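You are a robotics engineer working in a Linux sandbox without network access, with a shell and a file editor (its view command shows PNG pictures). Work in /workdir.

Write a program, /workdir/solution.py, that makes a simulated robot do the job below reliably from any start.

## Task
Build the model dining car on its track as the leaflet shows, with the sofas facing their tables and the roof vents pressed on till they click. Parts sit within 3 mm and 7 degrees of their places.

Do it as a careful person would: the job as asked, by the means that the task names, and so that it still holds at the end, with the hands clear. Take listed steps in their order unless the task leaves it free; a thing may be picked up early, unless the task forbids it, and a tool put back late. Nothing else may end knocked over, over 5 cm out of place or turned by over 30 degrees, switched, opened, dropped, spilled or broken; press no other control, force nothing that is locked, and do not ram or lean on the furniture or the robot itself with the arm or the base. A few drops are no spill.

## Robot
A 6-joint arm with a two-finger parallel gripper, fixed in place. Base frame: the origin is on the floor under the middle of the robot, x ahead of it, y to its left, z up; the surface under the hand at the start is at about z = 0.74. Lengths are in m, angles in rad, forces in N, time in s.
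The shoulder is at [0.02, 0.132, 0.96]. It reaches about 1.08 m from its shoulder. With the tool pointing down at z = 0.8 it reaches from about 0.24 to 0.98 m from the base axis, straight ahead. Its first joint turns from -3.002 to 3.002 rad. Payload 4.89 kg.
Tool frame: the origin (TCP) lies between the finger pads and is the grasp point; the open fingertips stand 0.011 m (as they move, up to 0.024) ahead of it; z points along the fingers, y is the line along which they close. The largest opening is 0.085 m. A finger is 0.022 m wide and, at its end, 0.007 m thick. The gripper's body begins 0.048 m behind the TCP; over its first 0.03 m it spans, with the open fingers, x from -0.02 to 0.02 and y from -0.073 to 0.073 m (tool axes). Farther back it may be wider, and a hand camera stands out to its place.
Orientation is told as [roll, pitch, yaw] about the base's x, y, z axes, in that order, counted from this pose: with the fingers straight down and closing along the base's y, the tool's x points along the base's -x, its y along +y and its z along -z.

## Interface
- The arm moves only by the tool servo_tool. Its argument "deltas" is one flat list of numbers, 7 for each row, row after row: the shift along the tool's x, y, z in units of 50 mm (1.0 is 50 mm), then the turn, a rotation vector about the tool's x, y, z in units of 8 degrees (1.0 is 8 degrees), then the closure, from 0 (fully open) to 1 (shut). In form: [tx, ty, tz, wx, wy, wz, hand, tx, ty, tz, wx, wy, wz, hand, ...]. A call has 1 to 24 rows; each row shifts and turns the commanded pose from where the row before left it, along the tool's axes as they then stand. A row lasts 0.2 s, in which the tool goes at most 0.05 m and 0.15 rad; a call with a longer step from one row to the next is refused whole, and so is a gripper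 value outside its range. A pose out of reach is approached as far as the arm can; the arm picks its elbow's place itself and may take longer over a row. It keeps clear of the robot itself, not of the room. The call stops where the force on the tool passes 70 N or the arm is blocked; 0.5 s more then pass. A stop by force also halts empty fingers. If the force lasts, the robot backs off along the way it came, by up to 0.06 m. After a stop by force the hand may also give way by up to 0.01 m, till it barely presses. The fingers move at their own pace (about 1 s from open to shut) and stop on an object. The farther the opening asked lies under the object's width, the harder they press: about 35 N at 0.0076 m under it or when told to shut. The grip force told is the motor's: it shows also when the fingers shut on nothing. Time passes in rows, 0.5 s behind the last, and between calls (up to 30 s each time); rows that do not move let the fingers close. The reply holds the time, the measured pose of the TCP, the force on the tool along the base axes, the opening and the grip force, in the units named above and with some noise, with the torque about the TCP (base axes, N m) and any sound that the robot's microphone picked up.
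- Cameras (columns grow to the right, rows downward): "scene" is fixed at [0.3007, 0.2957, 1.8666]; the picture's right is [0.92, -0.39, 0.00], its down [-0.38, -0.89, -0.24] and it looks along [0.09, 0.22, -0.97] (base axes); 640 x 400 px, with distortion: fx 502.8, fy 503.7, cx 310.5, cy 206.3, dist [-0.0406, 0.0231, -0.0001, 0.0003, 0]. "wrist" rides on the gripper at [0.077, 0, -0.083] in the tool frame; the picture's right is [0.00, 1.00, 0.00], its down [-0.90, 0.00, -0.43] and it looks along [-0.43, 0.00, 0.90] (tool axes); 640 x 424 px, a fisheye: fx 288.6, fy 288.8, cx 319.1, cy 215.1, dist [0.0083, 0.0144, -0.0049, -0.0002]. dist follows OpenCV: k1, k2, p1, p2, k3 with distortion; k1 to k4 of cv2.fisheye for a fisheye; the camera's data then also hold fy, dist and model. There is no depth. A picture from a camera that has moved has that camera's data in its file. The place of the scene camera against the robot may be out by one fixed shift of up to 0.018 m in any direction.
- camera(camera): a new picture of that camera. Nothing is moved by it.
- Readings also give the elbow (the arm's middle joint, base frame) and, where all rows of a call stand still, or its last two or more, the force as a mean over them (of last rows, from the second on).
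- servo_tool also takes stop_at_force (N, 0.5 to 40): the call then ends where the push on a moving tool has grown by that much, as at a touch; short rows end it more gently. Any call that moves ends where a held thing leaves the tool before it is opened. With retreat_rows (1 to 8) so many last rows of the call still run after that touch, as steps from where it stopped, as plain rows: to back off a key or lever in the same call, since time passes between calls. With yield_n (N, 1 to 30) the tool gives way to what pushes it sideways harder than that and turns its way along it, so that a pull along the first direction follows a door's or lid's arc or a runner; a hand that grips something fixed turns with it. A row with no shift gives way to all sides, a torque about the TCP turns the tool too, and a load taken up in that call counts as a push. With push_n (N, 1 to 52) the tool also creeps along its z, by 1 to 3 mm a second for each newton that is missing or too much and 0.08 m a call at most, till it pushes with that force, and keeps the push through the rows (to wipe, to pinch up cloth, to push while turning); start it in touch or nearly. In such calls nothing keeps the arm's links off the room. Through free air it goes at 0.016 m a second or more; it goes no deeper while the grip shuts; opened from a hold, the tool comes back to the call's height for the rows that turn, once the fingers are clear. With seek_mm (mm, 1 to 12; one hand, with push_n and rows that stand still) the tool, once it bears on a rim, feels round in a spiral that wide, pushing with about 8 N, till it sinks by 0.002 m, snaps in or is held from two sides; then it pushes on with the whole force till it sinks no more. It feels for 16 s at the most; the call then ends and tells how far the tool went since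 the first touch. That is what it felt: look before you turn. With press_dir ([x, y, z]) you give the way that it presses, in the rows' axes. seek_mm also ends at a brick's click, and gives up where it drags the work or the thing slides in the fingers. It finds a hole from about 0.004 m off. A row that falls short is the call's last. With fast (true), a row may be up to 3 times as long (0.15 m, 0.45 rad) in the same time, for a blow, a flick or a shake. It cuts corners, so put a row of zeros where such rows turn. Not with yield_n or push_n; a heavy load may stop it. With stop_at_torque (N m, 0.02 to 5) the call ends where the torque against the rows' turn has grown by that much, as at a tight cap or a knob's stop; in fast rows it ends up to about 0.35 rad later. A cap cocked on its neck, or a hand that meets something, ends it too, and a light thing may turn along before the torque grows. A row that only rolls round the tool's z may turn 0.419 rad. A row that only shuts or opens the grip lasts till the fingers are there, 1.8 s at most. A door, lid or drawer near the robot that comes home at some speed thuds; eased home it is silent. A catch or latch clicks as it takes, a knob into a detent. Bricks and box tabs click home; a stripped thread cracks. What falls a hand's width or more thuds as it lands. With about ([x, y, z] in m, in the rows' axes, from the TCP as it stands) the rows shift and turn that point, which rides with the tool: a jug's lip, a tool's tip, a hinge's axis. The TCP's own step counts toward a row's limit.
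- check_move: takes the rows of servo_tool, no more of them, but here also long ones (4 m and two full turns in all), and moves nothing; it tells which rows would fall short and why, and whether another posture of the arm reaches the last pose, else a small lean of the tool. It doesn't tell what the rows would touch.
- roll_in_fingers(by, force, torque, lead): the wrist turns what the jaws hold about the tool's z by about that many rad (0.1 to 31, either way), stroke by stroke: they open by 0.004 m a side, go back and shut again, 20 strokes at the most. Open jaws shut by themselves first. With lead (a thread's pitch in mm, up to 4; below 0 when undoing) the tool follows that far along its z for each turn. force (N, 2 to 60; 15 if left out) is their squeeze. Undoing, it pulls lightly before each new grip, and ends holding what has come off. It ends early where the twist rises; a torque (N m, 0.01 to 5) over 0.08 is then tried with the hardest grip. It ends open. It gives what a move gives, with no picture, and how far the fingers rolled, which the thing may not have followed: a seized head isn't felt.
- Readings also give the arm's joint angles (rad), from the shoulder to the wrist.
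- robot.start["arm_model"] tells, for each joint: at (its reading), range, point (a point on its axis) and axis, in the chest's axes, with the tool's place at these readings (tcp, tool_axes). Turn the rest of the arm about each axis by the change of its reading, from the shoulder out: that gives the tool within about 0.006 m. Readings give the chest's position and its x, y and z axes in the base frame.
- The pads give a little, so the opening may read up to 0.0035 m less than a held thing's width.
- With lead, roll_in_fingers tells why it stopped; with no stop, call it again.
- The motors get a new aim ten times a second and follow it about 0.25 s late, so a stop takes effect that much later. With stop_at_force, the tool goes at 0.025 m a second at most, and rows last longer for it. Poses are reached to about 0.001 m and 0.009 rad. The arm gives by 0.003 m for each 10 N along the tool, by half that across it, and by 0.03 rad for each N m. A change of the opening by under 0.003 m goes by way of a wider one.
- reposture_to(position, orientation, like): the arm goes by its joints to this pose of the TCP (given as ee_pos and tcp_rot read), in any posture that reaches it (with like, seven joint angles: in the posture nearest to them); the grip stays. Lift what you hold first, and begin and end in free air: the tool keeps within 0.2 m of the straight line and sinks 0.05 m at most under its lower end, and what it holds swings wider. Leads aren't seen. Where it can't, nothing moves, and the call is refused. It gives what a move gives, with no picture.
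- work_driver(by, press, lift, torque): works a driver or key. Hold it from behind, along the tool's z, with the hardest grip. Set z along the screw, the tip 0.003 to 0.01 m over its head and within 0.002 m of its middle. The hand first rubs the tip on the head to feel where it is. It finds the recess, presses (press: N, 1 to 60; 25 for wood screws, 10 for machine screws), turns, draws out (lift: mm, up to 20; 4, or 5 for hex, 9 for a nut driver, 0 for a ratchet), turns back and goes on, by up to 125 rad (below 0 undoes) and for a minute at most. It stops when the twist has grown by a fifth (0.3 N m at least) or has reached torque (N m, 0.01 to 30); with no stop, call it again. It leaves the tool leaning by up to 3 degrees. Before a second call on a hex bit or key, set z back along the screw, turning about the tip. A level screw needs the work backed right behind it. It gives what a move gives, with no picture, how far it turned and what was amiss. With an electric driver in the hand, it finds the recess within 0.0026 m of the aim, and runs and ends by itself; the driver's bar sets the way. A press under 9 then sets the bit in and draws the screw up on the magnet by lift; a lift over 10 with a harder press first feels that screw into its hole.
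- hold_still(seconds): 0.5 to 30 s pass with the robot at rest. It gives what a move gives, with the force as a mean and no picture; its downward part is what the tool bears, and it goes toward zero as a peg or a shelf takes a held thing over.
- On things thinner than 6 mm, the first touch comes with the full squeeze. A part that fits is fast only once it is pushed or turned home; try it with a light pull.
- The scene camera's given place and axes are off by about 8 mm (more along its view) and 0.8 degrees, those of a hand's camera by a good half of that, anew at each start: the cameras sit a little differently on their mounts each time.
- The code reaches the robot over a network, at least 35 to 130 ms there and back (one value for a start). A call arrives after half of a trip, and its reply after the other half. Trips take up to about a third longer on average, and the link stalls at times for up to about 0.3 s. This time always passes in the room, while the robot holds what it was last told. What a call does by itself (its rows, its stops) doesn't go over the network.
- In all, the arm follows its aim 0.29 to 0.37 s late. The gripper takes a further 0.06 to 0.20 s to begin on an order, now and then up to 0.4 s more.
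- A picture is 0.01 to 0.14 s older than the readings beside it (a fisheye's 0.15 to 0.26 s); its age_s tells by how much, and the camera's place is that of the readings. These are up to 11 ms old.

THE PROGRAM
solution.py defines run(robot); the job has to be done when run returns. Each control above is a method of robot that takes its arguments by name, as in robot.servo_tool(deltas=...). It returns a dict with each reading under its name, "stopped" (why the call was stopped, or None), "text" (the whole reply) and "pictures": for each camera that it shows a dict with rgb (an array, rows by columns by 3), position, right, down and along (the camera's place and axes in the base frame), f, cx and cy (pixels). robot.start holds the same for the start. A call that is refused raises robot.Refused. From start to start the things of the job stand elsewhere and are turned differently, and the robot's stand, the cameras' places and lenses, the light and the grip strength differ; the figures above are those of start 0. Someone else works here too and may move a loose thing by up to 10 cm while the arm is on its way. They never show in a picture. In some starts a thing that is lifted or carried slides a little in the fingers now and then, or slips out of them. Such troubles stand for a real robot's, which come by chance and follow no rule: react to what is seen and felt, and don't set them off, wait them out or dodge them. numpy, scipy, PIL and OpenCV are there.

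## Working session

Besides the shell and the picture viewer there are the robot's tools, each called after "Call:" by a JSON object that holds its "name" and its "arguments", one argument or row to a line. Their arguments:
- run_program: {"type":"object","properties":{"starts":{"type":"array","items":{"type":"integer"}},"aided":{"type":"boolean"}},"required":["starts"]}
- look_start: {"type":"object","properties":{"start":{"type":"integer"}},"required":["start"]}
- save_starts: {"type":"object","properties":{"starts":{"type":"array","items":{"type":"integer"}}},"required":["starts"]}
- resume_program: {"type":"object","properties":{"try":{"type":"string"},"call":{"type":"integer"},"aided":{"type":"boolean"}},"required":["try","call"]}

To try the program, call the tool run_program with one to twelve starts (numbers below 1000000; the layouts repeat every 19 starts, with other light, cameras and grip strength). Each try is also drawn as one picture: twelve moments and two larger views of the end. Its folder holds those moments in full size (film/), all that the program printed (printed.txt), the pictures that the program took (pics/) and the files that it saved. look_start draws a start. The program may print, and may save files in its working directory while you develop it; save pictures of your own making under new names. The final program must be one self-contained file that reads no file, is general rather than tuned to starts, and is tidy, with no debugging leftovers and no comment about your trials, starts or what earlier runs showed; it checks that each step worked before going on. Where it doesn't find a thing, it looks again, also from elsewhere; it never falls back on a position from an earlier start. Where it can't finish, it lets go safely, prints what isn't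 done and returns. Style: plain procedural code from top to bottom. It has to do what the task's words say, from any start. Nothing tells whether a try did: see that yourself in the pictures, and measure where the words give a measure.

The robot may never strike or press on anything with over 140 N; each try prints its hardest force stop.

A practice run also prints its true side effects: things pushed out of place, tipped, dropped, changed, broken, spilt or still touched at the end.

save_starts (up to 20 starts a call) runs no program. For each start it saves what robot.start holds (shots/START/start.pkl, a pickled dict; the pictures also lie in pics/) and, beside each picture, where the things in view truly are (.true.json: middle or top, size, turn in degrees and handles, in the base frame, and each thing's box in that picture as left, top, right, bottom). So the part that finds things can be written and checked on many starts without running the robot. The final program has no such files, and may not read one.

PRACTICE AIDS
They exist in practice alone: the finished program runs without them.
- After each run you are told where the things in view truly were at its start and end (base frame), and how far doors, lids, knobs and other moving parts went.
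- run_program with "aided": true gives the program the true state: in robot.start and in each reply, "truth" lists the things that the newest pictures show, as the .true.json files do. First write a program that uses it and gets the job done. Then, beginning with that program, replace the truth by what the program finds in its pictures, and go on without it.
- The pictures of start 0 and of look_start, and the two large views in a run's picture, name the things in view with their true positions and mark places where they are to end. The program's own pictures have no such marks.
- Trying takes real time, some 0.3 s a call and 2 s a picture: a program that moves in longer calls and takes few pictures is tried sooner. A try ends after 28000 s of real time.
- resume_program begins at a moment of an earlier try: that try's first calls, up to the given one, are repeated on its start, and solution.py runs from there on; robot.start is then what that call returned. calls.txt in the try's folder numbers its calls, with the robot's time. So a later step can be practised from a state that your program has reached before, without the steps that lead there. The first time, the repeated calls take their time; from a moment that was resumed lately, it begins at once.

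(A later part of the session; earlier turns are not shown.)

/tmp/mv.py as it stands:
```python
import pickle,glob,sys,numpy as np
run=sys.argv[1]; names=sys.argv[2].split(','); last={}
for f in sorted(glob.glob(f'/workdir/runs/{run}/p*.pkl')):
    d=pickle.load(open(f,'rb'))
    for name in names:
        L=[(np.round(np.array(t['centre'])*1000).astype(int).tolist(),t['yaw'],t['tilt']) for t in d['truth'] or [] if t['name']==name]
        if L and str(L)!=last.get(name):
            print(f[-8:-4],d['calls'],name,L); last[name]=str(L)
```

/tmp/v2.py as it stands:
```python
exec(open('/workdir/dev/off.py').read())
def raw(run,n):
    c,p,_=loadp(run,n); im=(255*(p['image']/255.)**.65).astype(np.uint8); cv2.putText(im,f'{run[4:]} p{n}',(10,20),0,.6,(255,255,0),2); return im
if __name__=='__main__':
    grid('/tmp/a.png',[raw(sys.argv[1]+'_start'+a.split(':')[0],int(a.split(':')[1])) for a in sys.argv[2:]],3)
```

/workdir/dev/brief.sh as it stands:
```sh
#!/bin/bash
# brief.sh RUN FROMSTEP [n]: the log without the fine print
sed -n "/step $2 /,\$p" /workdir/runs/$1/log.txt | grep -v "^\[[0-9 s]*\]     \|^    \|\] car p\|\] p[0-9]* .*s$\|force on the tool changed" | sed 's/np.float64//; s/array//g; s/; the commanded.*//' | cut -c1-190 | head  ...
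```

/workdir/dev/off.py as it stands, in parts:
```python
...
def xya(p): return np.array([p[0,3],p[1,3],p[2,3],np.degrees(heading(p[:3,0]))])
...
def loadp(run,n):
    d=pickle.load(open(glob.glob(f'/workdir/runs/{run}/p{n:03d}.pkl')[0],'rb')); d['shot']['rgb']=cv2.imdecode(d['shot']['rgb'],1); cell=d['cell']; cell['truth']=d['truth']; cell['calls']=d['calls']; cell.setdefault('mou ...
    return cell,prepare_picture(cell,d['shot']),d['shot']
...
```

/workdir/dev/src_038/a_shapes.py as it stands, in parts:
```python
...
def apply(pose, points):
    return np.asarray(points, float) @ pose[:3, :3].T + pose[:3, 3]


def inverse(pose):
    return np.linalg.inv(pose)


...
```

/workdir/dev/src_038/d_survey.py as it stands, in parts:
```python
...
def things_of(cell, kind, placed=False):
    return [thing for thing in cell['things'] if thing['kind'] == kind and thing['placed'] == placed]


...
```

```bash
cd /workdir; cp -r dev/src dev/src_040; dev/brief.sh 040_start120 1 24 | cut -c1-250
```

```text
[110 238s] ===== step 1 bogie (-112, 0, 21, 0) real 213
[203 455s] LOCATE p052-064 85s [292.77 364.46 740.02 -45.  ] -> (([ 573.71,  301.92,  753.88, -123.99]), 'tilt 24', (1.0691990011567096), 'TRUE d [ 9.5  2.5 -6.7] yaw 58.0 tilt 121')
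[203 455s] found bogie [ 573.71  301.92  753.88 -123.99] tilt 24 TRUE d [ 9.5  2.5 -6.7] yaw 58.0 tilt 121
[203 455s] grip of 24 0.2s ('fit', [57.0, -3.0], 46, 53, ([ 5.  ,  0.  , 35.55]), 'cost 9.4', 'stretch 462')
[208 468s] MISHAP bogie it could not be taken (next t04) tool [ 559.08  321.57  808.   -123.91] line ['g', 'g', 'pick_up']
[240 541s] LOCATE p066-075 57s [573.71 301.92 753.88  56.01] -> None
[249 561s] p078 [  67.  676. 1046.  -96.] 0.5s +roof(485,501,142|1.29) -roof(477,504,142|1.59)
[334 760s] LOCATE p094-106 103s [292.77 364.46 740.02 -45.  ] -> None
[350 806s] LOCATE p107-113 44s [483.69 555.37 740.02 -45.  ] -> (([ 565.27,  317.12,  771.34, -121.68]), 'tilt 118', (1.4584881560137783), 'TRUE d [-0.2 -0.  -0.1] yaw 58.0 tilt 121')
[350 806s] found bogie [ 565.27  317.12  771.34 -121.68] tilt 118 TRUE d [-0.2 -0.  -0.1] yaw 58.0 tilt 121
[350 806s] grip of 1310 0.2s ('SHIFT', [-32.0, 0.0], 66, np.int64(77), ([-0.  , -1.08,  4.63]), 'cost 24.3', 'stretch 490')
[360 829s] pick p114 gap 66.0 F [ 0.12 -0.27  0.03] [-0.16  0.   -0.69  0.   -0.07 -0.  ] TRUE d [-0.1  0.2 -0.1] yaw 57.0 tilt 120
[360 829s] grip of 70 0.0s ('SHIFT', [-190.0, 30.0], 66, 85, ([ 0.  , -9.54, 28.01]), 'cost 18.0', 'stretch 717')
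[363 836s] grip of 70 0.0s ('SHIFT', [-190.0, 30.0], 66, 85, ([ 0.  , -9.54, 28.01]), 'cost 18.0', 'stretch 717')
[370 850s] set down [657.89 345.83 762.92 -75.  ] tilt 90 track [271.35 145.02  22.9 ]
[381 872s] LOCATE p116-119 26s [657.89 345.83 762.92 -75.  ] -> (([657.45, 346.66, 762.92, -74.97]), 'tilt 90', (1.5446986625110934), 'TRUE d [-1.2 -1.1  0.1] yaw 105.0 tilt 90')
[381 872s] found bogie [657.45 346.66 762.92 -74.97] tilt 90 TRUE d [-1.2 -1.1  0.1] yaw 105.0 tilt 90
[381 872s] grip of 2080 0.1s ('SHIFT', [-190.0, 30.0], 66, 85, ([ 0.  , -9.54, 28.01]), 'cost 18.0', 'stretch 717')
[392 894s] pick p120 gap 44.0 F [-0.06  0.06  0.41] [-0.21  0.   -0.88  0.    0.01  0.  ] TRUE d [-8.2 14.1  0.1] yaw 115.0 tilt 90
[399 916s] MISHAP bogie the arm did not get to where it had to go (next t06) tool [722.88 329.97 789.   134.91] line ['g', 'set_down', 'travel']
[404 924s] MISHAP bogie the arm did not get to where it had to go (next t07) tool [694.48 358.87 789.1  134.79] line ['g', 'set_down', 'travel']
[409 933s] MISHAP bogie the arm did not get to where it had to go (next t08) tool [694.68 331.07 789.2  134.79] line ['g', 'set_down', 'travel']
[414 942s] MISHAP bogie the arm did not get to where it had to go (next t09) tool [722.68 302.47 789.2  134.91] line ['g', 'set_down', 'travel']
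[419 951s] MISHAP bogie the arm did not get to where it had to go (next t10) tool [667.68 358.17 789.   134.79] line ['g', 'set_down', 'travel']
```

```bash
cd /workdir; dev/brief.sh 040_start123 4 42 | grep -v "hover" | cut -c1-200
```

```text
[131 278s] ===== step 4 table (72, 0, 53, 0) real 246
[134 284s] found table [298.63 446.3  740.24 102.78] tilt 0 TRUE d [ 0.4 -0.3 -0.9] yaw 102.0 tilt 0
[134 284s] grip of 24 0.0s ('fit', [-257.0, 0.0], 36, 47, ([ 0.  ,  0.  , 29.92]), 'cost 1.4', 'stretch 392')
[141 296s] pick p037 gap 35.5 F [-0.1  -0.27 -0.03] [ 0.06  0.    0.74 -0.   -0.    0.  ] TRUE d [0.6 0.7 0.1] yaw 103.0 tilt 0
[143 301s] in hand p038 [-0.45  0.2  -0.01 -0.06 -0.36 -0.04] gap 35.5  TRUE d [0.56 0.05 0.47] tilt 0
[147 309s] lower -> 0.01
[150 313s] CHECK p039 table True vs seat [-0.24  0.39 -1.88] TRUE d [ 1.3  0.4 -0.9] yaw 135.0 tilt 0
[150 313s] ===== step 5 table (-72, 0, 53, 0) real 274
[153 319s] found table [ 21.81 630.06 740.24  99.75] tilt 0 TRUE d [ 0.2 -0.1 -0.9] yaw -80.0 tilt 0
[153 319s] grip of 24 0.0s ('fit', [-260.0, 0.0], 36, 47, ([ 0.  ,  0.  , 29.92]), 'cost 1.3', 'stretch 519')
[160 331s] pick p041 gap 35.7 F [-0.08  0.13  0.03] [-0.65  0.    0.74  0.   -2.    0.  ] TRUE d [ 0.2  0.1 -0.9] yaw -80.0 tilt 0
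[163 341s] in hand p042 [-0.35 -0.03 -0.   -0.07 -0.15  0.05] gap 35.7  TRUE d [-0.79  0.36  0.53] tilt 0
[166 348s] lower -> 0.21
[169 352s] CHECK p043 table True vs seat [ 0.69  0.1  -3.54] TRUE d [ 0.4  0.5 -0.9] yaw 135.0 tilt 0
[169 352s] ===== step 6 sofa (46, 0, 53, 0) real 305
[172 358s] found sofa [368.82 363.77 740.24  91.93] tilt 0 TRUE d [ 0.2 -0.8 -0.6] yaw -88.0 tilt 0
[172 358s] grip of 8 0.0s ('fit', [-88.0, -0.0], 36, 47, ([ 0.  ,  0.  , 25.92]), 'cost 4.1', 'stretch 361')
[179 374s] pick p045 gap 35.7 F [-0.14 -0.2   0.08] [-0.19  0.   -0.26  0.   -3.01  0.  ] TRUE d [ 0.3 -0.2  0.4] yaw -88.0 tilt 0
[184 389s] in hand p046 [ 0.07 -0.01  0.   -0.    0.16 -0.  ] gap 35.7  TRUE d [0.68 0.34 0.01] tilt 0
[187 396s] lower -> 0.10
[190 400s] CHECK p047 sofa True vs seat [0.16 0.42 6.83] TRUE d [ 1.2 -0.8 -0.6] yaw 135.0 tilt 0
[190 400s] ===== step 7 sofa (98, 0, 53, 3.141592653589793) real 344
[193 406s] found sofa [746.8  279.44 740.24 176.46] tilt 0 TRUE d [ 0.2  0.6 -0.6] yaw -4.0 tilt 0
[193 406s] grip of 8 0.1s ('fit', [-4.0, 0.0], 36, 43, ([-5.  ,  0.  , 25.92]), 'cost 9.6', 'stretch 636')
[200 420s] pick p049 gap 36.1 F [-0.08 -0.12  0.09] [0.89 0.   0.64 0.   2.   0.  ] TRUE d [-0.1 -0.1  0.4] yaw -3.0 tilt 0
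[204 429s] in hand p050 [-0.29  0.06 -0.    0.06 -0.07 -0.37] gap 36.1  TRUE d [ 0.22 -0.06  0.65] tilt 0
[207 434s] lower -> 5.10
[209 436s] in hand p051 [-0.02  0.01 -0.    0.09  0.11 -0.41] gap 36.1  TRUE d [ 0.09 -0.08  0.55] tilt 0
[212 442s] lower -> 5.31
[214 444s] in hand p052 [-0.01  0.02 -0.    0.09  0.16 -0.41] gap 36.1  TRUE d [0.55 0.32 0.57] tilt 0
[217 449s] lower -> 5.10
[219 451s] in hand p053 [-0.02 -0.   -0.    0.09  0.16 -0.33] gap 36.1  TRUE d [0.4  0.22 0.56] tilt 0
[222 457s] lower -> 5.00
[224 459s] in hand p054 [ 0.01 -0.    0.    0.08  0.12 -0.32] gap 36.1  TRUE d [-0.02  0.59  0.63] tilt 0
```

```bash
cd /workdir; python /tmp/mv.py 040_start123 'model table' | cut -c1-150 | head -14; sed -n '/in hand p050/,/in hand p052/p' runs/040_start123/log.txt | cut -c1-170; echo; sed -n '/^\[392 /,/^\[399 /p' runs/040_start120/log.txt | cut -c1-200 | head; python /tmp/v2.py 040 123:47 123:50 123:52 120:120 120:121 120:122
```

```text
p002 2 model table [([22, 630, 750], -80.0, 0), ([299, 446, 750], 102.0, 0)]
p014 30 model table [([22, 630, 750], -80.0, 0)]
p015 34 model table [([22, 630, 750], -80.0, 0), ([299, 446, 750], 102.0, 0)]
p016 40 model table [([22, 630, 750], -80.0, 0)]
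p017 46 model table [([22, 630, 750], -80.0, 0), ([299, 446, 750], 102.0, 0)]
p019 53 model table [([22, 630, 750], -80.0, 0)]
p020 59 model table [([22, 630, 750], -80.0, 0), ([299, 446, 750], 102.0, 0)]
p026 89 model table [([22, 630, 750], -80.0, 0)]
p027 93 model table [([22, 630, 750], -80.0, 0), ([299, 446, 750], 102.0, 0)]
p028 99 model table [([22, 630, 750], -80.0, 0)]
p029 108 model table [([22, 630, 750], -80.0, 0), ([299, 446, 750], 102.0, 0)]
p038 143 model table [([22, 630, 750], -80.0, 0), ([485, 383, 821], 135.0, 0)]
p039 150 model table [([22, 630, 750], -80.0, 0), ([486, 385, 803], 135.0, 0)]
p040 153 model table [([22, 630, 750], -80.0, 0)]
[204 429s] in hand p050 [-0.29  0.06 -0.    0.06 -0.07 -0.37] gap 36.1  TRUE d [ 0.22 -0.06  0.65] tilt 0
[204 429s] car p050 floor [-1.24  0.19  0.48]
[205 431s] hover [ 0.59 -0.19  9.2  -2.94  1.08 -1.86] TRUE d [-0.1 -0.4  0.2] yaw -45.0 tilt 0
[206 432s]      [ 0.59 -0.19  9.1  -2.94  1.08 -1.86] F [-0.06 -0.05  0.05] M [ 0.02 -0.01 -0.01] 
[207 434s]      [ 0.59 -0.19  5.1  -2.94  1.08 -1.86] F [-1.34  0.64  1.  ] M [-0.03 -0.01 -0.  ] stop
[207 434s] lower -> 5.10
[209 436s] in hand p051 [-0.02  0.01 -0.    0.09  0.11 -0.41] gap 36.1  TRUE d [ 0.09 -0.08  0.55] tilt 0
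[209 436s] car p051 floor [-0.91  0.1   0.49]
[210 438s] hover [-0.09  0.09  8.91  5.15 -0.05 -1.96] TRUE d [ 0.1 -0.5 -0.5] yaw -45.0 tilt 0
[211 440s]      [-0.16  0.16  8.91  5.15 -0.05 -1.96] F [ 0.03 -0.13 -0.01] M [ 0.01 -0.03  0.01] 
[212 442s]      [ 0.05  0.94  5.31  5.15 -0.05 -1.96] F [-1.13  1.13  0.6 ] M [-0.04 -0.02 -0.01] stop
[212 442s] lower -> 5.31
[214 444s] in hand p052 [-0.01  0.02 -0.    0.09  0.16 -0.41] gap 36.1  TRUE d [0.55 0.32 0.57] tilt 0

[392 894s] pick p120 gap 44.0 F [-0.06  0.06  0.41] [-0.21  0.   -0.88  0.    0.01  0.  ] TRUE d [-8.2 14.1  0.1] yaw 115.0 tilt 90
[397 911s] p121 [723. 329. 819. 135.] 0.4s
[399 916s] STOPPED stopped in row 9: the force on the tool changed by as much as was asked; the commanded pose now lies on the row's line, as far along as the tool got [0.6, -0.1, -0.1]
```

View /tmp/a.png

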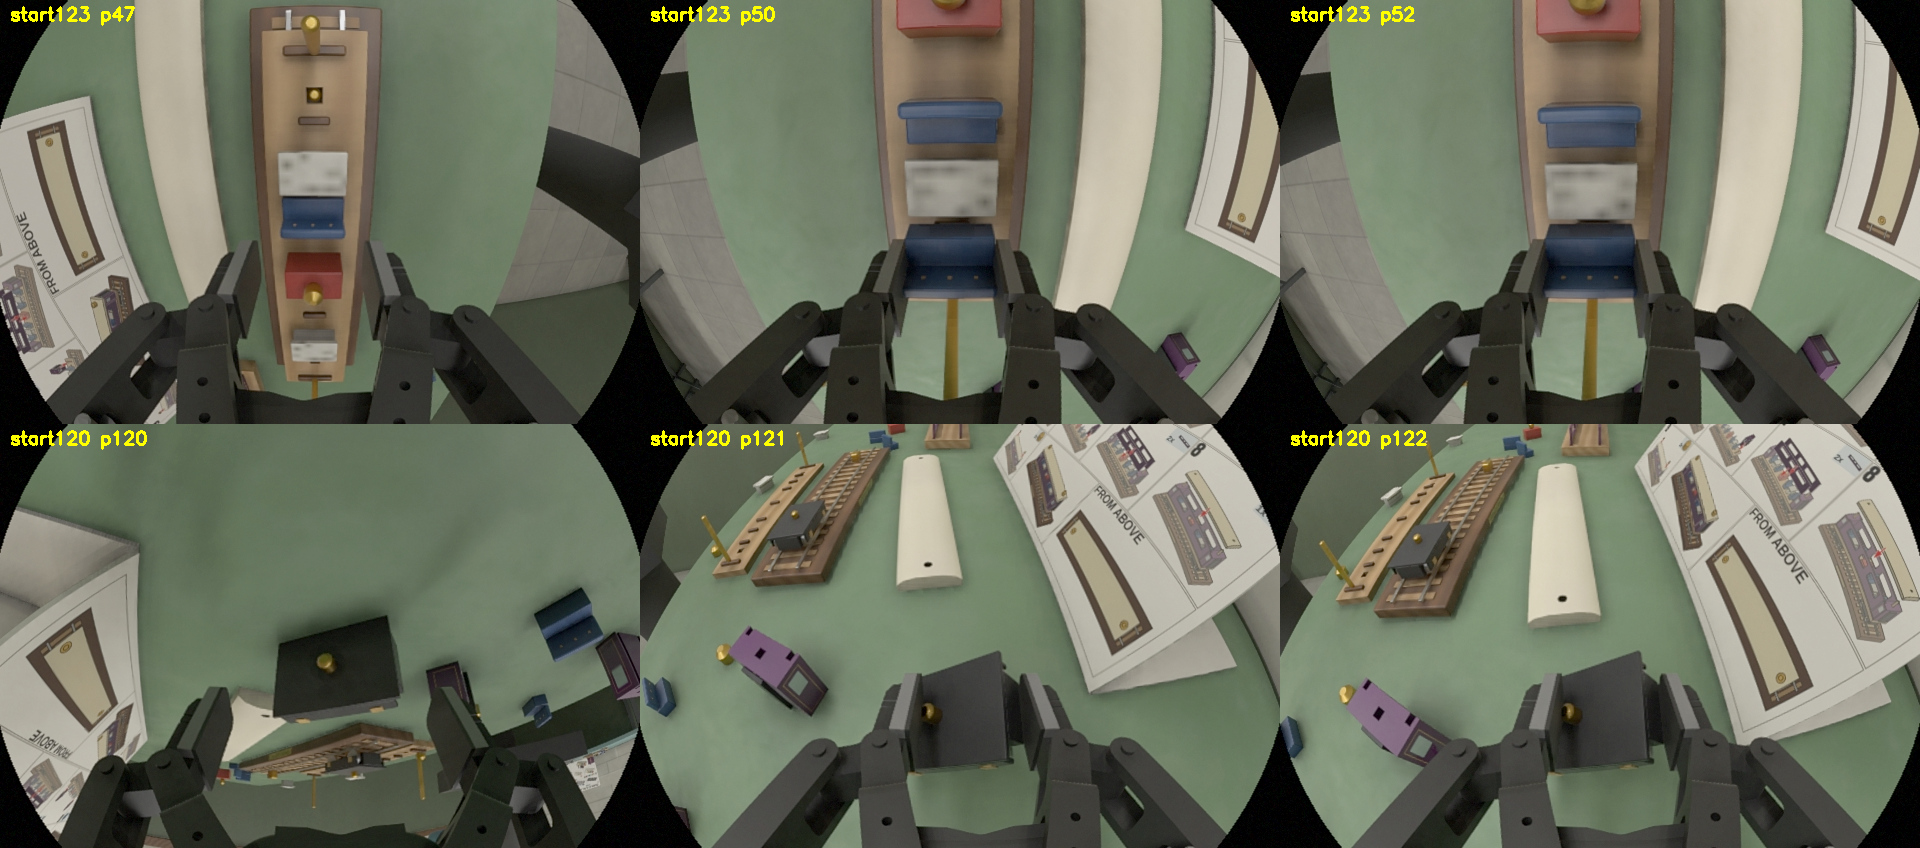

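```bash
cd /workdir; grep -n "step 7" -A2000 runs/040_start123/log.txt | grep -E "car p|lower|MISHAP|grip of|found|set down|UNDONE|MAKE|stop$" | sed 's/^[0-9]*-//' | cut -c1-150 | head -60; python - <<'EOF'
exec(open('/workdir/dev/off.py').read())
for n in (39,43,46,47,50,51,52,53,54,55,56,57):
    c,p,_=loadp('040_start123',n); T=c['track']['pose']; f=things_of(c,'floor',True)[0]
    print(n,xya(inverse(T)@f['pose']),[(t['name'][-5:],apply(inverse(T),np.array(t['centre'])*1000).round(1).tolist(),t['tilt']) for t in c['truth'] if t['name'] in('carriage floor','model sofa','model table') and abs(apply(inverse(T),np.array(t['centre'])*1000)-(50,0,70)).max()<60])
EOF
```

```text
[193 406s] found sofa [746.8  279.44 740.24 176.46] tilt 0 TRUE d [ 0.2  0.6 -0.6] yaw -4.0 tilt 0
[193 406s] grip of 8 0.1s ('fit', [-4.0, 0.0], 36, 43, array([-5.  ,  0.  , 25.92]), 'cost 9.6', 'stretch 636')
[204 429s] car p050 floor [-1.24  0.19  0.48]
[207 434s]      [ 0.59 -0.19  5.1  -2.94  1.08 -1.86] F [-1.34  0.64  1.  ] M [-0.03 -0.01 -0.  ] stop
[207 434s] lower -> 5.10
[209 436s] car p051 floor [-0.91  0.1   0.49]
[212 442s]      [ 0.05  0.94  5.31  5.15 -0.05 -1.96] F [-1.13  1.13  0.6 ] M [-0.04 -0.02 -0.01] stop
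[212 442s] lower -> 5.31
[214 444s] car p052 floor [-0.35 -0.22  0.72]
[217 449s]      [ 0.2  -0.35  5.1  -2.76  0.81 -2.26] F [ 0.14 -1.13  0.3 ] M [-0.01 -0.02  0.03] stop
[217 449s] lower -> 5.10
[219 451s] car p053 floor [-0.64  0.02 -0.09]
[222 457s]      [ 0.23 -0.32  5.   -1.67  0.64  7.17] F [0.   0.28 0.9 ] M [-0.   -0.04  0.03] stop
[222 457s] lower -> 5.00
[224 459s] car p054 floor [ 0.09 -0.02 -0.33]
[227 465s]      [-0.41  0.54  4.9  -0.59  1.52 -1.19] F [ 0.64 -0.35  0.3 ] M [-0.01  0.    0.02] stop
[227 465s] lower -> 4.90
[229 466s] car p055 floor [-0.47  0.14  0.  ]
[232 472s]      [ 0.46 -0.29  5.11 -1.5   0.34 -0.87] F [-0.92 -0.21 -0.2 ] M [-0.05 -0.02 -0.02] stop
[232 472s] lower -> 5.11
[234 474s] car p056 floor [-1.07 -0.08  0.35]
[238 482s]      [-0.03 -0.26  5.31 -1.43  0.18 -1.  ] F [-0.21 -0.49 -0.4 ] M [ 0.01 -0.02  0.01] stop
[238 482s] lower -> 5.31
[240 483s] car p057 floor [-0.73  0.07  0.29]
[243 489s]      [ 0.07  0.14  5.01 -1.38  0.19 -1.15] F [-0.21 -0.07 -0.2 ] M [0. 0. 0.] stop
[243 489s] lower -> 5.01
[244 490s] MISHAP sofa it would not go in (next t10) tool [504.26 364.99 838.2  134.91] line ['insert', 'insert']
[253 510s] set down [420.35 279.32 740.24 105.01] tilt 0 track [ 100. -120.   -0.]
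[262 532s] found sofa [420.22 279.4  740.26 105.3 ] tilt 0 TRUE d [ 0.8 -0.4 -0.7] yaw -75.0 tilt 0
[262 532s] grip of 8 0.0s ('fit', [-255.0, 0.0], 36, 47, array([ 0.  ,  0.  , 25.92]), 'cost 1.7', 'stretch 339')
[273 555s] car p064
[280 566s]      [ 0.97  0.59  6.82 -0.04  0.21  4.06] F [-0.42  0.    0.1 ] M [-0.01  0.04 -0.  ] stop
[280 566s] lower -> 6.82
[282 568s] car p065
[285 573s]      [-0.03 -0.35  6.52 -0.06  0.15 -4.76] F [ 0.64 -0.5   0.3 ] M [ 0.01 -0.    0.01] stop
[285 573s] lower -> 6.52
[287 575s] car p066
[291 582s]      [-0.16  0.06  6.52 -0.05  0.3   4.34] F [ 0.07 -0.78 -0.3 ] M [ 0.01  0.04 -0.  ] stop
[291 582s] lower -> 6.52
[293 584s] car p067
[296 589s]      [ 0.29 -0.01  6.42 -0.01  0.64 -4.65] F [-0.49  0.64  0.5 ] M [ 0.01  0.02 -0.03] stop
[296 589s] lower -> 6.42
[298 591s] car p068
[301 596s]      [-0.03 -0.21  6.23  0.01  0.95  3.36] F [-1.35 -1.06 -0.8 ] M [-0.01  0.01 -0.01] stop
[301 596s] lower -> 6.23
[303 598s] car p069
[306 604s]      [-0.16  0.12  6.03  0.02  1.4   3.34] F [-0.42  0.14 -1.  ] M [-0.01 -0.01 -0.01] stop
[306 604s] lower -> 6.03
[308 606s] car p070
[311 611s]      [-0.71 -0.62  9.26  2.01 -0.42 -4.57] F [-0.57  0.14  0.2 ] M [-0.01  0.04 -0.02] stop
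[311 611s] lower -> 9.26
[313 612s] car p071
[316 618s]      [ 0.26  0.54  5.07 -0.   -0.29 -4.42] F [ 0.71 -0.43  0.7 ] M [-0.03 -0.03  0.01] stop
[316 618s] lower -> 5.07
[317 620s] MISHAP sofa it would not go in (next t11) tool [500.76 368.29 838.3  -45.18] line ['insert', 'insert']
[326 638s] set down [420.35 279.32 740.24 105.01] tilt 0 track [ 100. -120.   -0.]
[336 661s] found sofa [422.05 278.55 740.26 104.42] tilt 0 TRUE d [-0.   0.4 -0.7] yaw -75.0 tilt 0
[336 661s] grip of 8 0.0s ('fit', [-256.0, 0.0], 36, 47, array([ 0.  ,  0.  , 25.92]), 'cost 1.7', 'stretch 340')
[346 683s] car p078
[349 689s]      [ 0.22  0.32  4.72  3.03 -2.06 -0.26] F [-0.71 -0.14  0.8 ] M [ 0.01  0.03 -0.02] stop
39 [-0.76 -0.39 43.   -0.1 ] [('floor', [-0.4, -0.3, 83.8], 0), ('table', [71.7, 1.2, 62.8], 0)]
43 [-0.39 -0.34 43.    0.01] [('floor', [-0.4, -0.3, 83.8], 0), ('table', [71.7, 1.2, 62.8], 0)]
46 [-0.45 -0.21 43.   -0.  ] [('floor', [-0.4, -0.3, 83.8], 0), (' sofa', [46.3, -0.3, 84.8], 0), ('table', [71.7, 1.2, 62.8], 0)]
47 [-0.67 -0.21 43.   -0.01] [('floor', [-0.4, -0.3, 83.8], 0), (' sofa', [47.0, 0.4, 66.8], 0), ('table', [71.7, 1.2, 62.8], 0)]
50 [-0.63 -0.31 43.    0.  ] [('floor', [-0.4, -0.3, 83.8], 0), (' sofa', [97.2, -0.3, 83.8], 0), (' sofa', [47.0, 0.4, 66.8], 0), ('table', [71.7, 1.2, 62.8], 0)]
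51 [-1.87 -0.12 43.    0.03] [('floor', [-0.4, -0.3, 83.8], 0), (' sofa', [95.8, 1.1, 84.8], 0), (' sofa', [46.3, 1.2, 66.8], 0), ('table', [71.7, 1.2, 62.8], 0)]
52 [-2.78 -0.01 43.    0.06] [('floor', [-0.4, -0.3, 83.8], 0), (' sofa', [95.0, 0.4, 84.8], 0), (' sofa', [46.3, 1.2, 66.8], 0), ('table', [71.7, 1.2, 62.8], 0)]
53 [-3.14 -0.23 43.    0.1 ] [('floor', [-0.4, -0.3, 83.8], 0), (' sofa', [93.6, 0.4, 85.8], 0), (' sofa', [46.3, 1.2, 66.8], 0), ('table', [71.7, 1.2, 62.8], 0)]
54 [-3.77 -0.21 43.    0.09] [('floor', [-0.4, -0.3, 83.8], 0), (' sofa', [95.0, 0.4, 84.8], 0), (' sofa', [46.3, 1.2, 66.8], 0), ('table', [71.7, 1.2, 62.8], 0)]
55 [-3.68 -0.22 43.    0.07] [('floor', [-0.4, -0.3, 83.8], 0), (' sofa', [94.3, -1.7, 84.8], 1), (' sofa', [46.3, 1.2, 66.8], 0), ('table', [71.7, 1.2, 62.8], 0)]
56 [-4.15 -0.09 43.    0.07] [('floor', [-0.4, -0.3, 83.8], 0), (' sofa', [92.9, 1.1, 84.8], 0), (' sofa', [46.3, 1.2, 66.8], 0), ('table', [71.7, 1.2, 62.8], 0)]
57 [-5.22 -0.17 43.    0.09] [('floor', [-0.4, -0.3, 83.8], 0), (' sofa', [91.5, -0.3, 85.8], 0), (' sofa', [46.3, 1.2, 66.8], 0), ('table', [71.0, 0.4, 63.8], 4)]
```

```bash
cd /workdir; ls dev/src; wc -l dev/src/*; cat dev/make.sh; cat dev/ed.py; ls runs | tail -15
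```

```text
a_shapes.py
b_vision.py
c_motion.py
d_survey.py
d_tumbled.py
e_grasp.py
f_build.py
y_main.py
z_debug.py
   208 dev/src/a_shapes.py
   250 dev/src/b_vision.py
   265 dev/src/c_motion.py
   217 dev/src/d_survey.py
   176 dev/src/d_tumbled.py
   479 dev/src/e_grasp.py
   212 dev/src/f_build.py
    54 dev/src/y_main.py
   137 dev/src/z_debug.py
  1998 total
#!/bin/bash
# make.sh | make.sh final | make.sh resume RUN FILE ; DROPS="lambda r: [..]" for test drops
cd /workdir/dev/src
if [ "$1" = final ]; then cat [a-y]*.py > /workdir/solution.py; else cat [a-z]*.py > /workdir/solution.py; fi
if [ "$1" = resume ]; then python - "$2" "$3" <<'P'
import sys,pickle,zlib,base64
d=pickle.load(open(f'/workdir/runs/{sys.argv[1]}/{sys.argv[2]}.pkl','rb')); d.pop('shot',0); d.pop('truth',0); d.setdefault('n',100)
open('/workdir/solution.py','a').write('RESUME = %r\n'%base64.b64encode(zlib.compress(pickle.dumps(d))))
print('resume at call',d['calls'])
P
fi
if [ -n "$DROPS" ]; then echo "DROPS = $DROPS" >> /workdir/solution.py; fi
python -m py_compile /workdir/solution.py && wc -l /workdir/solution.py
def edit(f,*pairs):
    s=open('/workdir/dev/src/'+f).read()
    for a,b in pairs:
        assert s.count(a)==1,(f,a,s.count(a))
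        s=s.replace(a,b)
    open('/workdir/dev/src/'+f,'w').write(s)
def between(f,a,b,new):
    s=open('/workdir/dev/src/'+f).read(); i=s.index(a); j=s.index(b,i) if b else len(s)
    open('/workdir/dev/src/'+f,'w').write(s[:i]+new+s[j:])
039_start114
039_start115
039_start116
040_start110
040_start117
040_start118
040_start119
040_start120
040_start121
040_start123
040_start125
040_start129
040_start131
040_start133
040_start134
```

```bash
cd /workdir; cat dev/src/f_build.py dev/src/y_main.py
```

```text
# ---------------------------------------------------------------- setting a part in its place

# The leaflet's steps: each part with its place on the track (x, y, height over the table, yaw).
STEPS = [
    ('bogie', (PIN_X, 0, 21, 0)), ('bogie', (-PIN_X, 0, 21, 0)),
    ('floor', (0, 0, 43, 0)),
    ('counter', (0, 0, 53, 0)), ('table', (72, 0, 53, 0)), ('table', (-72, 0, 53, 0)),
    ('sofa', (46, 0, 53, 0)), ('sofa', (98, 0, 53, np.pi)),
    ('sofa', (-46, 0, 53, np.pi)), ('sofa', (-98, 0, 53, 0)),
    ('end', (ROD_X, 0, 53, np.pi)), ('end', (-ROD_X, 0, 53, 0)),
    ('wall', (0, SLOT_Y, 53, 0)), ('wall', (0, -SLOT_Y, 53, 0)),
    ('roof', (0, 0, 103, 0)),
    ('vent', (ROD_X, 0, 118, 0)), ('vent', (-ROD_X, 0, 118, 0))]

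# The height over its seat at which a part first meets its guides, and how far out these are.
GUIDES = dict(bogie=(8, 15), floor=(8.5, 112), counter=(5.2, 15), table=(5.2, 15), sofa=(5.2, 15),
              end=(73.2, 15), wall=(50, 131), roof=(23.2, 137), vent=(8.2, 0))


def between(right, left, z):
    return at(*(right[:2] + left[:2]) / 2, z, heading(right - left))


def seat_of(cell, kind, place):
    """Where the part goes, reckoned from the parts that carry it as they were last seen."""
    x, y, z, yaw = place
    if kind == 'bogie':
        return cell['track']['pose'] @ at(*place)
    if kind == 'floor':
        return between(*(bogie['pose'][:3, 3] for bogie in things_of(cell, 'bogie', True)), cell['table'] + z)
    if kind == 'wall':
        right, left = (end['pose'] for end in things_of(cell, 'end', True))
        return between(apply(right, (SLOT_X, -y, 0)), apply(left, (SLOT_X, y, 0)), cell['table'] + z)
    return things_of(cell, 'floor', True)[0]['pose'] @ at(x, y, z - 43, yaw)


def in_seat(thing, seat):
    span = GUIDES[thing['kind']][1]
    return thing['pose'][2, 2] > 0.996 and any(
        max(offset(pose, seat, span)) < 2.3 for pose in twins_of(thing['kind'], thing['pose']))


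def measure_car(cell, picture):
    """Measure anew the parts of the car that carry others: they shift a little within their play."""
    for kind in ('bogie', 'floor', 'end'):
        for thing in things_of(cell, kind, True):
            if apart(thing['pose'], picture['tool']) < SHAPES[kind]['radius'] + 95:
                pose, quality = refit(cell, picture, thing)
                if quality > 0.6:
                    thing['pose'] = pose


def check_furniture(cell, picture):
    """Take furniture that has been knocked off its seat for lost, as long as no wall bars the way to it."""
    if things_of(cell, 'wall', True):
        return
    for thing in [thing for kind in ('counter', 'table', 'sofa') for thing in things_of(cell, kind, True)]:
        if colour_share(cell, picture, thing)[0] > 0.7 and refit(cell, picture, thing)[1] < 0.33:
            print(f"A {thing['kind']} is no longer in its place.")
            lose(cell, thing)


def inspect_car(cell):
    """Look down on each end of the car: at the slots for the walls, the rods for the roof and the furniture."""
    for end in things_of(cell, 'end', True):
        if picture := look_from(cell, [end['pose'] @ tool_pose((0, 0, 115), yaw) for yaw in (np.pi, 0)]):
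            measure_car(cell, picture)
            check_furniture(cell, picture)


def measure_in_hand(cell, picture):
    """See how the held part sits in the fingers; it may have slid down on the way."""
    held, tool = cell['held'], picture['tool']
    fits = []
    for slide in (0,) if held['kind'] == 'wall' else (0, 2, 4, 6, 9, 12):
        held['pose'] = tool @ at(z=slide) @ held['in hand']
        spread = (0.3, 0.2, 1, 0.001, 0.01, 0.002) if slide else (0.3, 0.2, 0.05, 0.001, 0.002, 0.002)
        held['pose'], quality = fit_edges(cell, [picture], held, spread, (3, 2, 1.5), tool)
        fits.append((quality + 4 * colour_overlap(cell, picture, held) + 0.2 * (slide == 0), quality, held['pose']))
    _, quality, held['pose'] = max(fits, key=lambda fit: fit[0])
    if quality < 0.2:
        raise Mishap('it sits askew in the fingers')
    held['in hand'] = inverse(tool) @ held['pose']


def level_wall(cell, seat, top):
    """Bear the held wall on both ends, just inside their slots: that levels it and tells how low it hangs."""
    held = cell['held']
    inward = (things_of(cell, 'floor', True)[0]['pose'][:2, 3] - seat[:2, 3]) / 4
    move_to(cell, at(*inward, top + 10) @ seat @ inverse(held['in hand']), step=5)
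    if move_up(cell, -18, step=1, stop_at_force=2.5):
        raise Mishap('it did not come to bear on the ends')
    held['in hand'] = inverse(cell['tool']) @ at(z=seat[2, 3] + top - held['pose'][2, 3]) @ held['pose']
    move_up(cell, 4)


def lower(cell, seat, entry):
    """Let the held part down by feel; returns how high over its seat it came to bear."""
    held, stops = cell['held'], 0
    follow(cell, [cell['aim']], rest=4)
    free, free_moment = cell['force'], cell['moment']
    height = held['pose'][2, 3] - seat[2, 3]
    while height > -4:
        entering = height > entry - 4.5
        drop, step = (height + 5, 0.8) if height < 13 else (4, 1) if entering else (min(height - 9, 20), 3)
        stops += not move_up(cell, -drop, step, rest=5, stop_at_force=3)
        height, push = held['pose'][2, 3] - seat[2, 3], cell['force'] - free
        # A wall that catches at one end would only pivot in the fingers, under very little force.
        twist = abs((cell['moment'] - free_moment) @ seat[:3, 1])
        caught = held['kind'] == 'wall' and entering and 0.13 * push[2] + twist > 0.12
        if caught or stops > 2 or stops and (height < 0.8 or height > entry - 1.5):
            break
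        if np.linalg.norm(push[:2]) > 1:
            move_to(cell, at(*0.2 * push[:2]) @ cell['aim'])
    return height


def clicked(cell):
    return 'snap' in cell['sounds'] or 'click' in cell['sounds']


def press_home(cell):
    """Press the held vent down on its rod till it clicks."""
    for force in (6, 12, 18):
        if not clicked(cell):
            follow(cell, [cell['aim']], rest=9, push_n=force)
            cell['aim'] = cell['tool']
    return clicked(cell)


def insert(cell, kind, place):
    """Carry the held part to its place and set it in, trying a little aside where it catches."""
    held, (entry, span) = cell['held'], GUIDES[kind]
    travel(cell, at(z=entry + 12) @ seat_of(cell, kind, place) @ inverse(held['in hand']))
    for x, y in ((0, 0), (0, 0), (0.8, 0), (-0.8, 0), (0, 0.7), (0, -0.7), (1.5, 0), (-1.5, 0)):
        picture = photograph(cell)
        measure_in_hand(cell, picture)
        measure_car(cell, picture)
        seat = seat_of(cell, kind, place) @ at(x, y)
        if kind == 'wall':
            level_wall(cell, seat, entry)
        hover = at(z=entry + (2 if kind == 'wall' else 4)) @ seat @ inverse(held['in hand'])
        move_to(cell, hover, step=5)
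        settle(cell, hover, 0.75 + span / 300, span)
        cell['sounds'] = ''
        height = lower(cell, seat, entry)
        if press_home(cell) if kind == 'vent' and height < entry - 2 else abs(height) < 3.3:
            return
        move_up(cell, entry + 13 - (held['pose'][2, 3] - seat[2, 3]), step=5)
    raise Mishap('it would not go in')


def sits_well(cell, thing, place):
    """Check in a picture that the part that has just been let go sits in its place."""
    picture = photograph(cell)
    measure_car(cell, picture)
    thing['pose'] = seat = seat_of(cell, thing['kind'], place)
    thing['pose'], quality = refit(cell, picture, thing)
    check_furniture(cell, picture)
    return quality > 0.5 and colour_share(cell, picture, thing)[1] > 0.25 and in_seat(thing, seat)


def steps_left(cell):
    return [step for step in STEPS if not any(thing.get('step') == step for thing in cell['things'])]


def try_part(cell, kind, place):
    """One try at a step; returns the part once it is seen in its seat, or None if there is more to do first."""
    if cell['held']:
        set_down(cell)
    if kind in ('wall', 'roof'):
        inspect_car(cell)
        if steps_left(cell)[0] != (kind, place):
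            return None
    seat = seat_of(cell, kind, place)
    thing = find_part(cell, kind, seat)
    if in_seat(thing, seat):
        return thing
    grip = choose_grip(cell, thing, seat)
    if not grip:
        make_room(cell, thing, seat)
        return None
    pick_up(cell, thing, grip)
    draw_out(cell)
    if grip['rest'] is not None:
        set_down(cell)
        return None
    insert(cell, kind, place)
    let_go(cell)
    if kind == 'vent' or sits_well(cell, thing, place):
        return thing
    lose(cell, thing)
    raise Mishap('it does not seem to sit right')


def build(cell):
    """Carry out the leaflet's steps in their order, trying again where one goes wrong or comes undone."""
    tries = dict.fromkeys(STEPS, 0)
    while steps := steps_left(cell):
        kind, place = step = steps[0]
        cell['tries'] = tries[step]
        tries[step] += 1
        if tries[step] > 14:
            raise Unfinished(f'the {kind} could not be put in its place')
        try:
            if thing := try_part(cell, kind, place):
                thing.update(pose=seat_of(cell, kind, place), placed=True, step=step)
                cell['failed poses'] = []
        except (Mishap, cell['robot'].Refused) as trouble:
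            print(f'The {kind}: {trouble}.')


# ---------------------------------------------------------------- the job

def survey(cell):
    """Find the track, calibrate the camera on it, and find the parts."""
    cell['track'] = find_track(cell)
    calibrate(cell)
    cell['things'] = [cell['track']]
    search_table(cell, NEEDED)
    cell['table edges'] = ConvexHull(obstacle_points(cell)[1:, :2]).equations
    if not things_of(cell, 'rack'):
        raise Mishap('the rack with the walls was not found')
    stand = things_of(cell, 'rack')[0]
    stand = look_at(cell, stand) or stand
    cell['things'] += [dict(stand, kind='wall', pose=stand['pose'] @ at(0, RACK_Y * side, RACK_Z)) for side in BOTH]
    stand.update(kind='empty_rack', placed=True)


def prepare(cell):
    for _ in range(3):
        try:
            return survey(cell)
        except (Mishap, cell['robot'].Refused) as trouble:
            print(f'While looking round: {trouble}.')
    raise Unfinished('the table could not be surveyed')


def clear_away(cell):
    """Lay down what the hand still holds, at the last just where it is, and lift the hand clear."""
    for attempt in range(3):
        try:
            if cell['held'] and attempt < 2:
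                set_down(cell)
            elif cell['held']:
                move_up(cell, cell['table'] - cell['tool'][2, 3], step=3, stop_at_force=3)
                let_go(cell)
            move_up(cell, max(cell['table'] + 260 - cell['tool'][2, 3], 0), step=25)
            return
        except (Mishap, cell['robot'].Refused) as trouble:
            print(f'While clearing away: {trouble}.')


def run(robot):
    cell = {'robot': robot, 'things': [], 'held': None, 'lost': {}, 'failed poses': [], 'closure': 0.0, 'sounds': '',
            'table': 740.0, 'table tone': np.array([-0.2, -0.35, 4.4]), 'camera fix': np.eye(4),
            'reading offset': np.zeros(3)}
    note_reading(cell, robot.start)
    cell['mount'] = inverse(cell['tool']) @ given_pose(robot.start['pictures']['wrist'])
    try:
        prepare(cell)
        build(cell)
        print('The dining car is built.')
    except Unfinished as trouble:
        print(f'Not finished: {trouble}. Not in place:', ', '.join(kind for kind, _ in steps_left(cell)))
    clear_away(cell)
```

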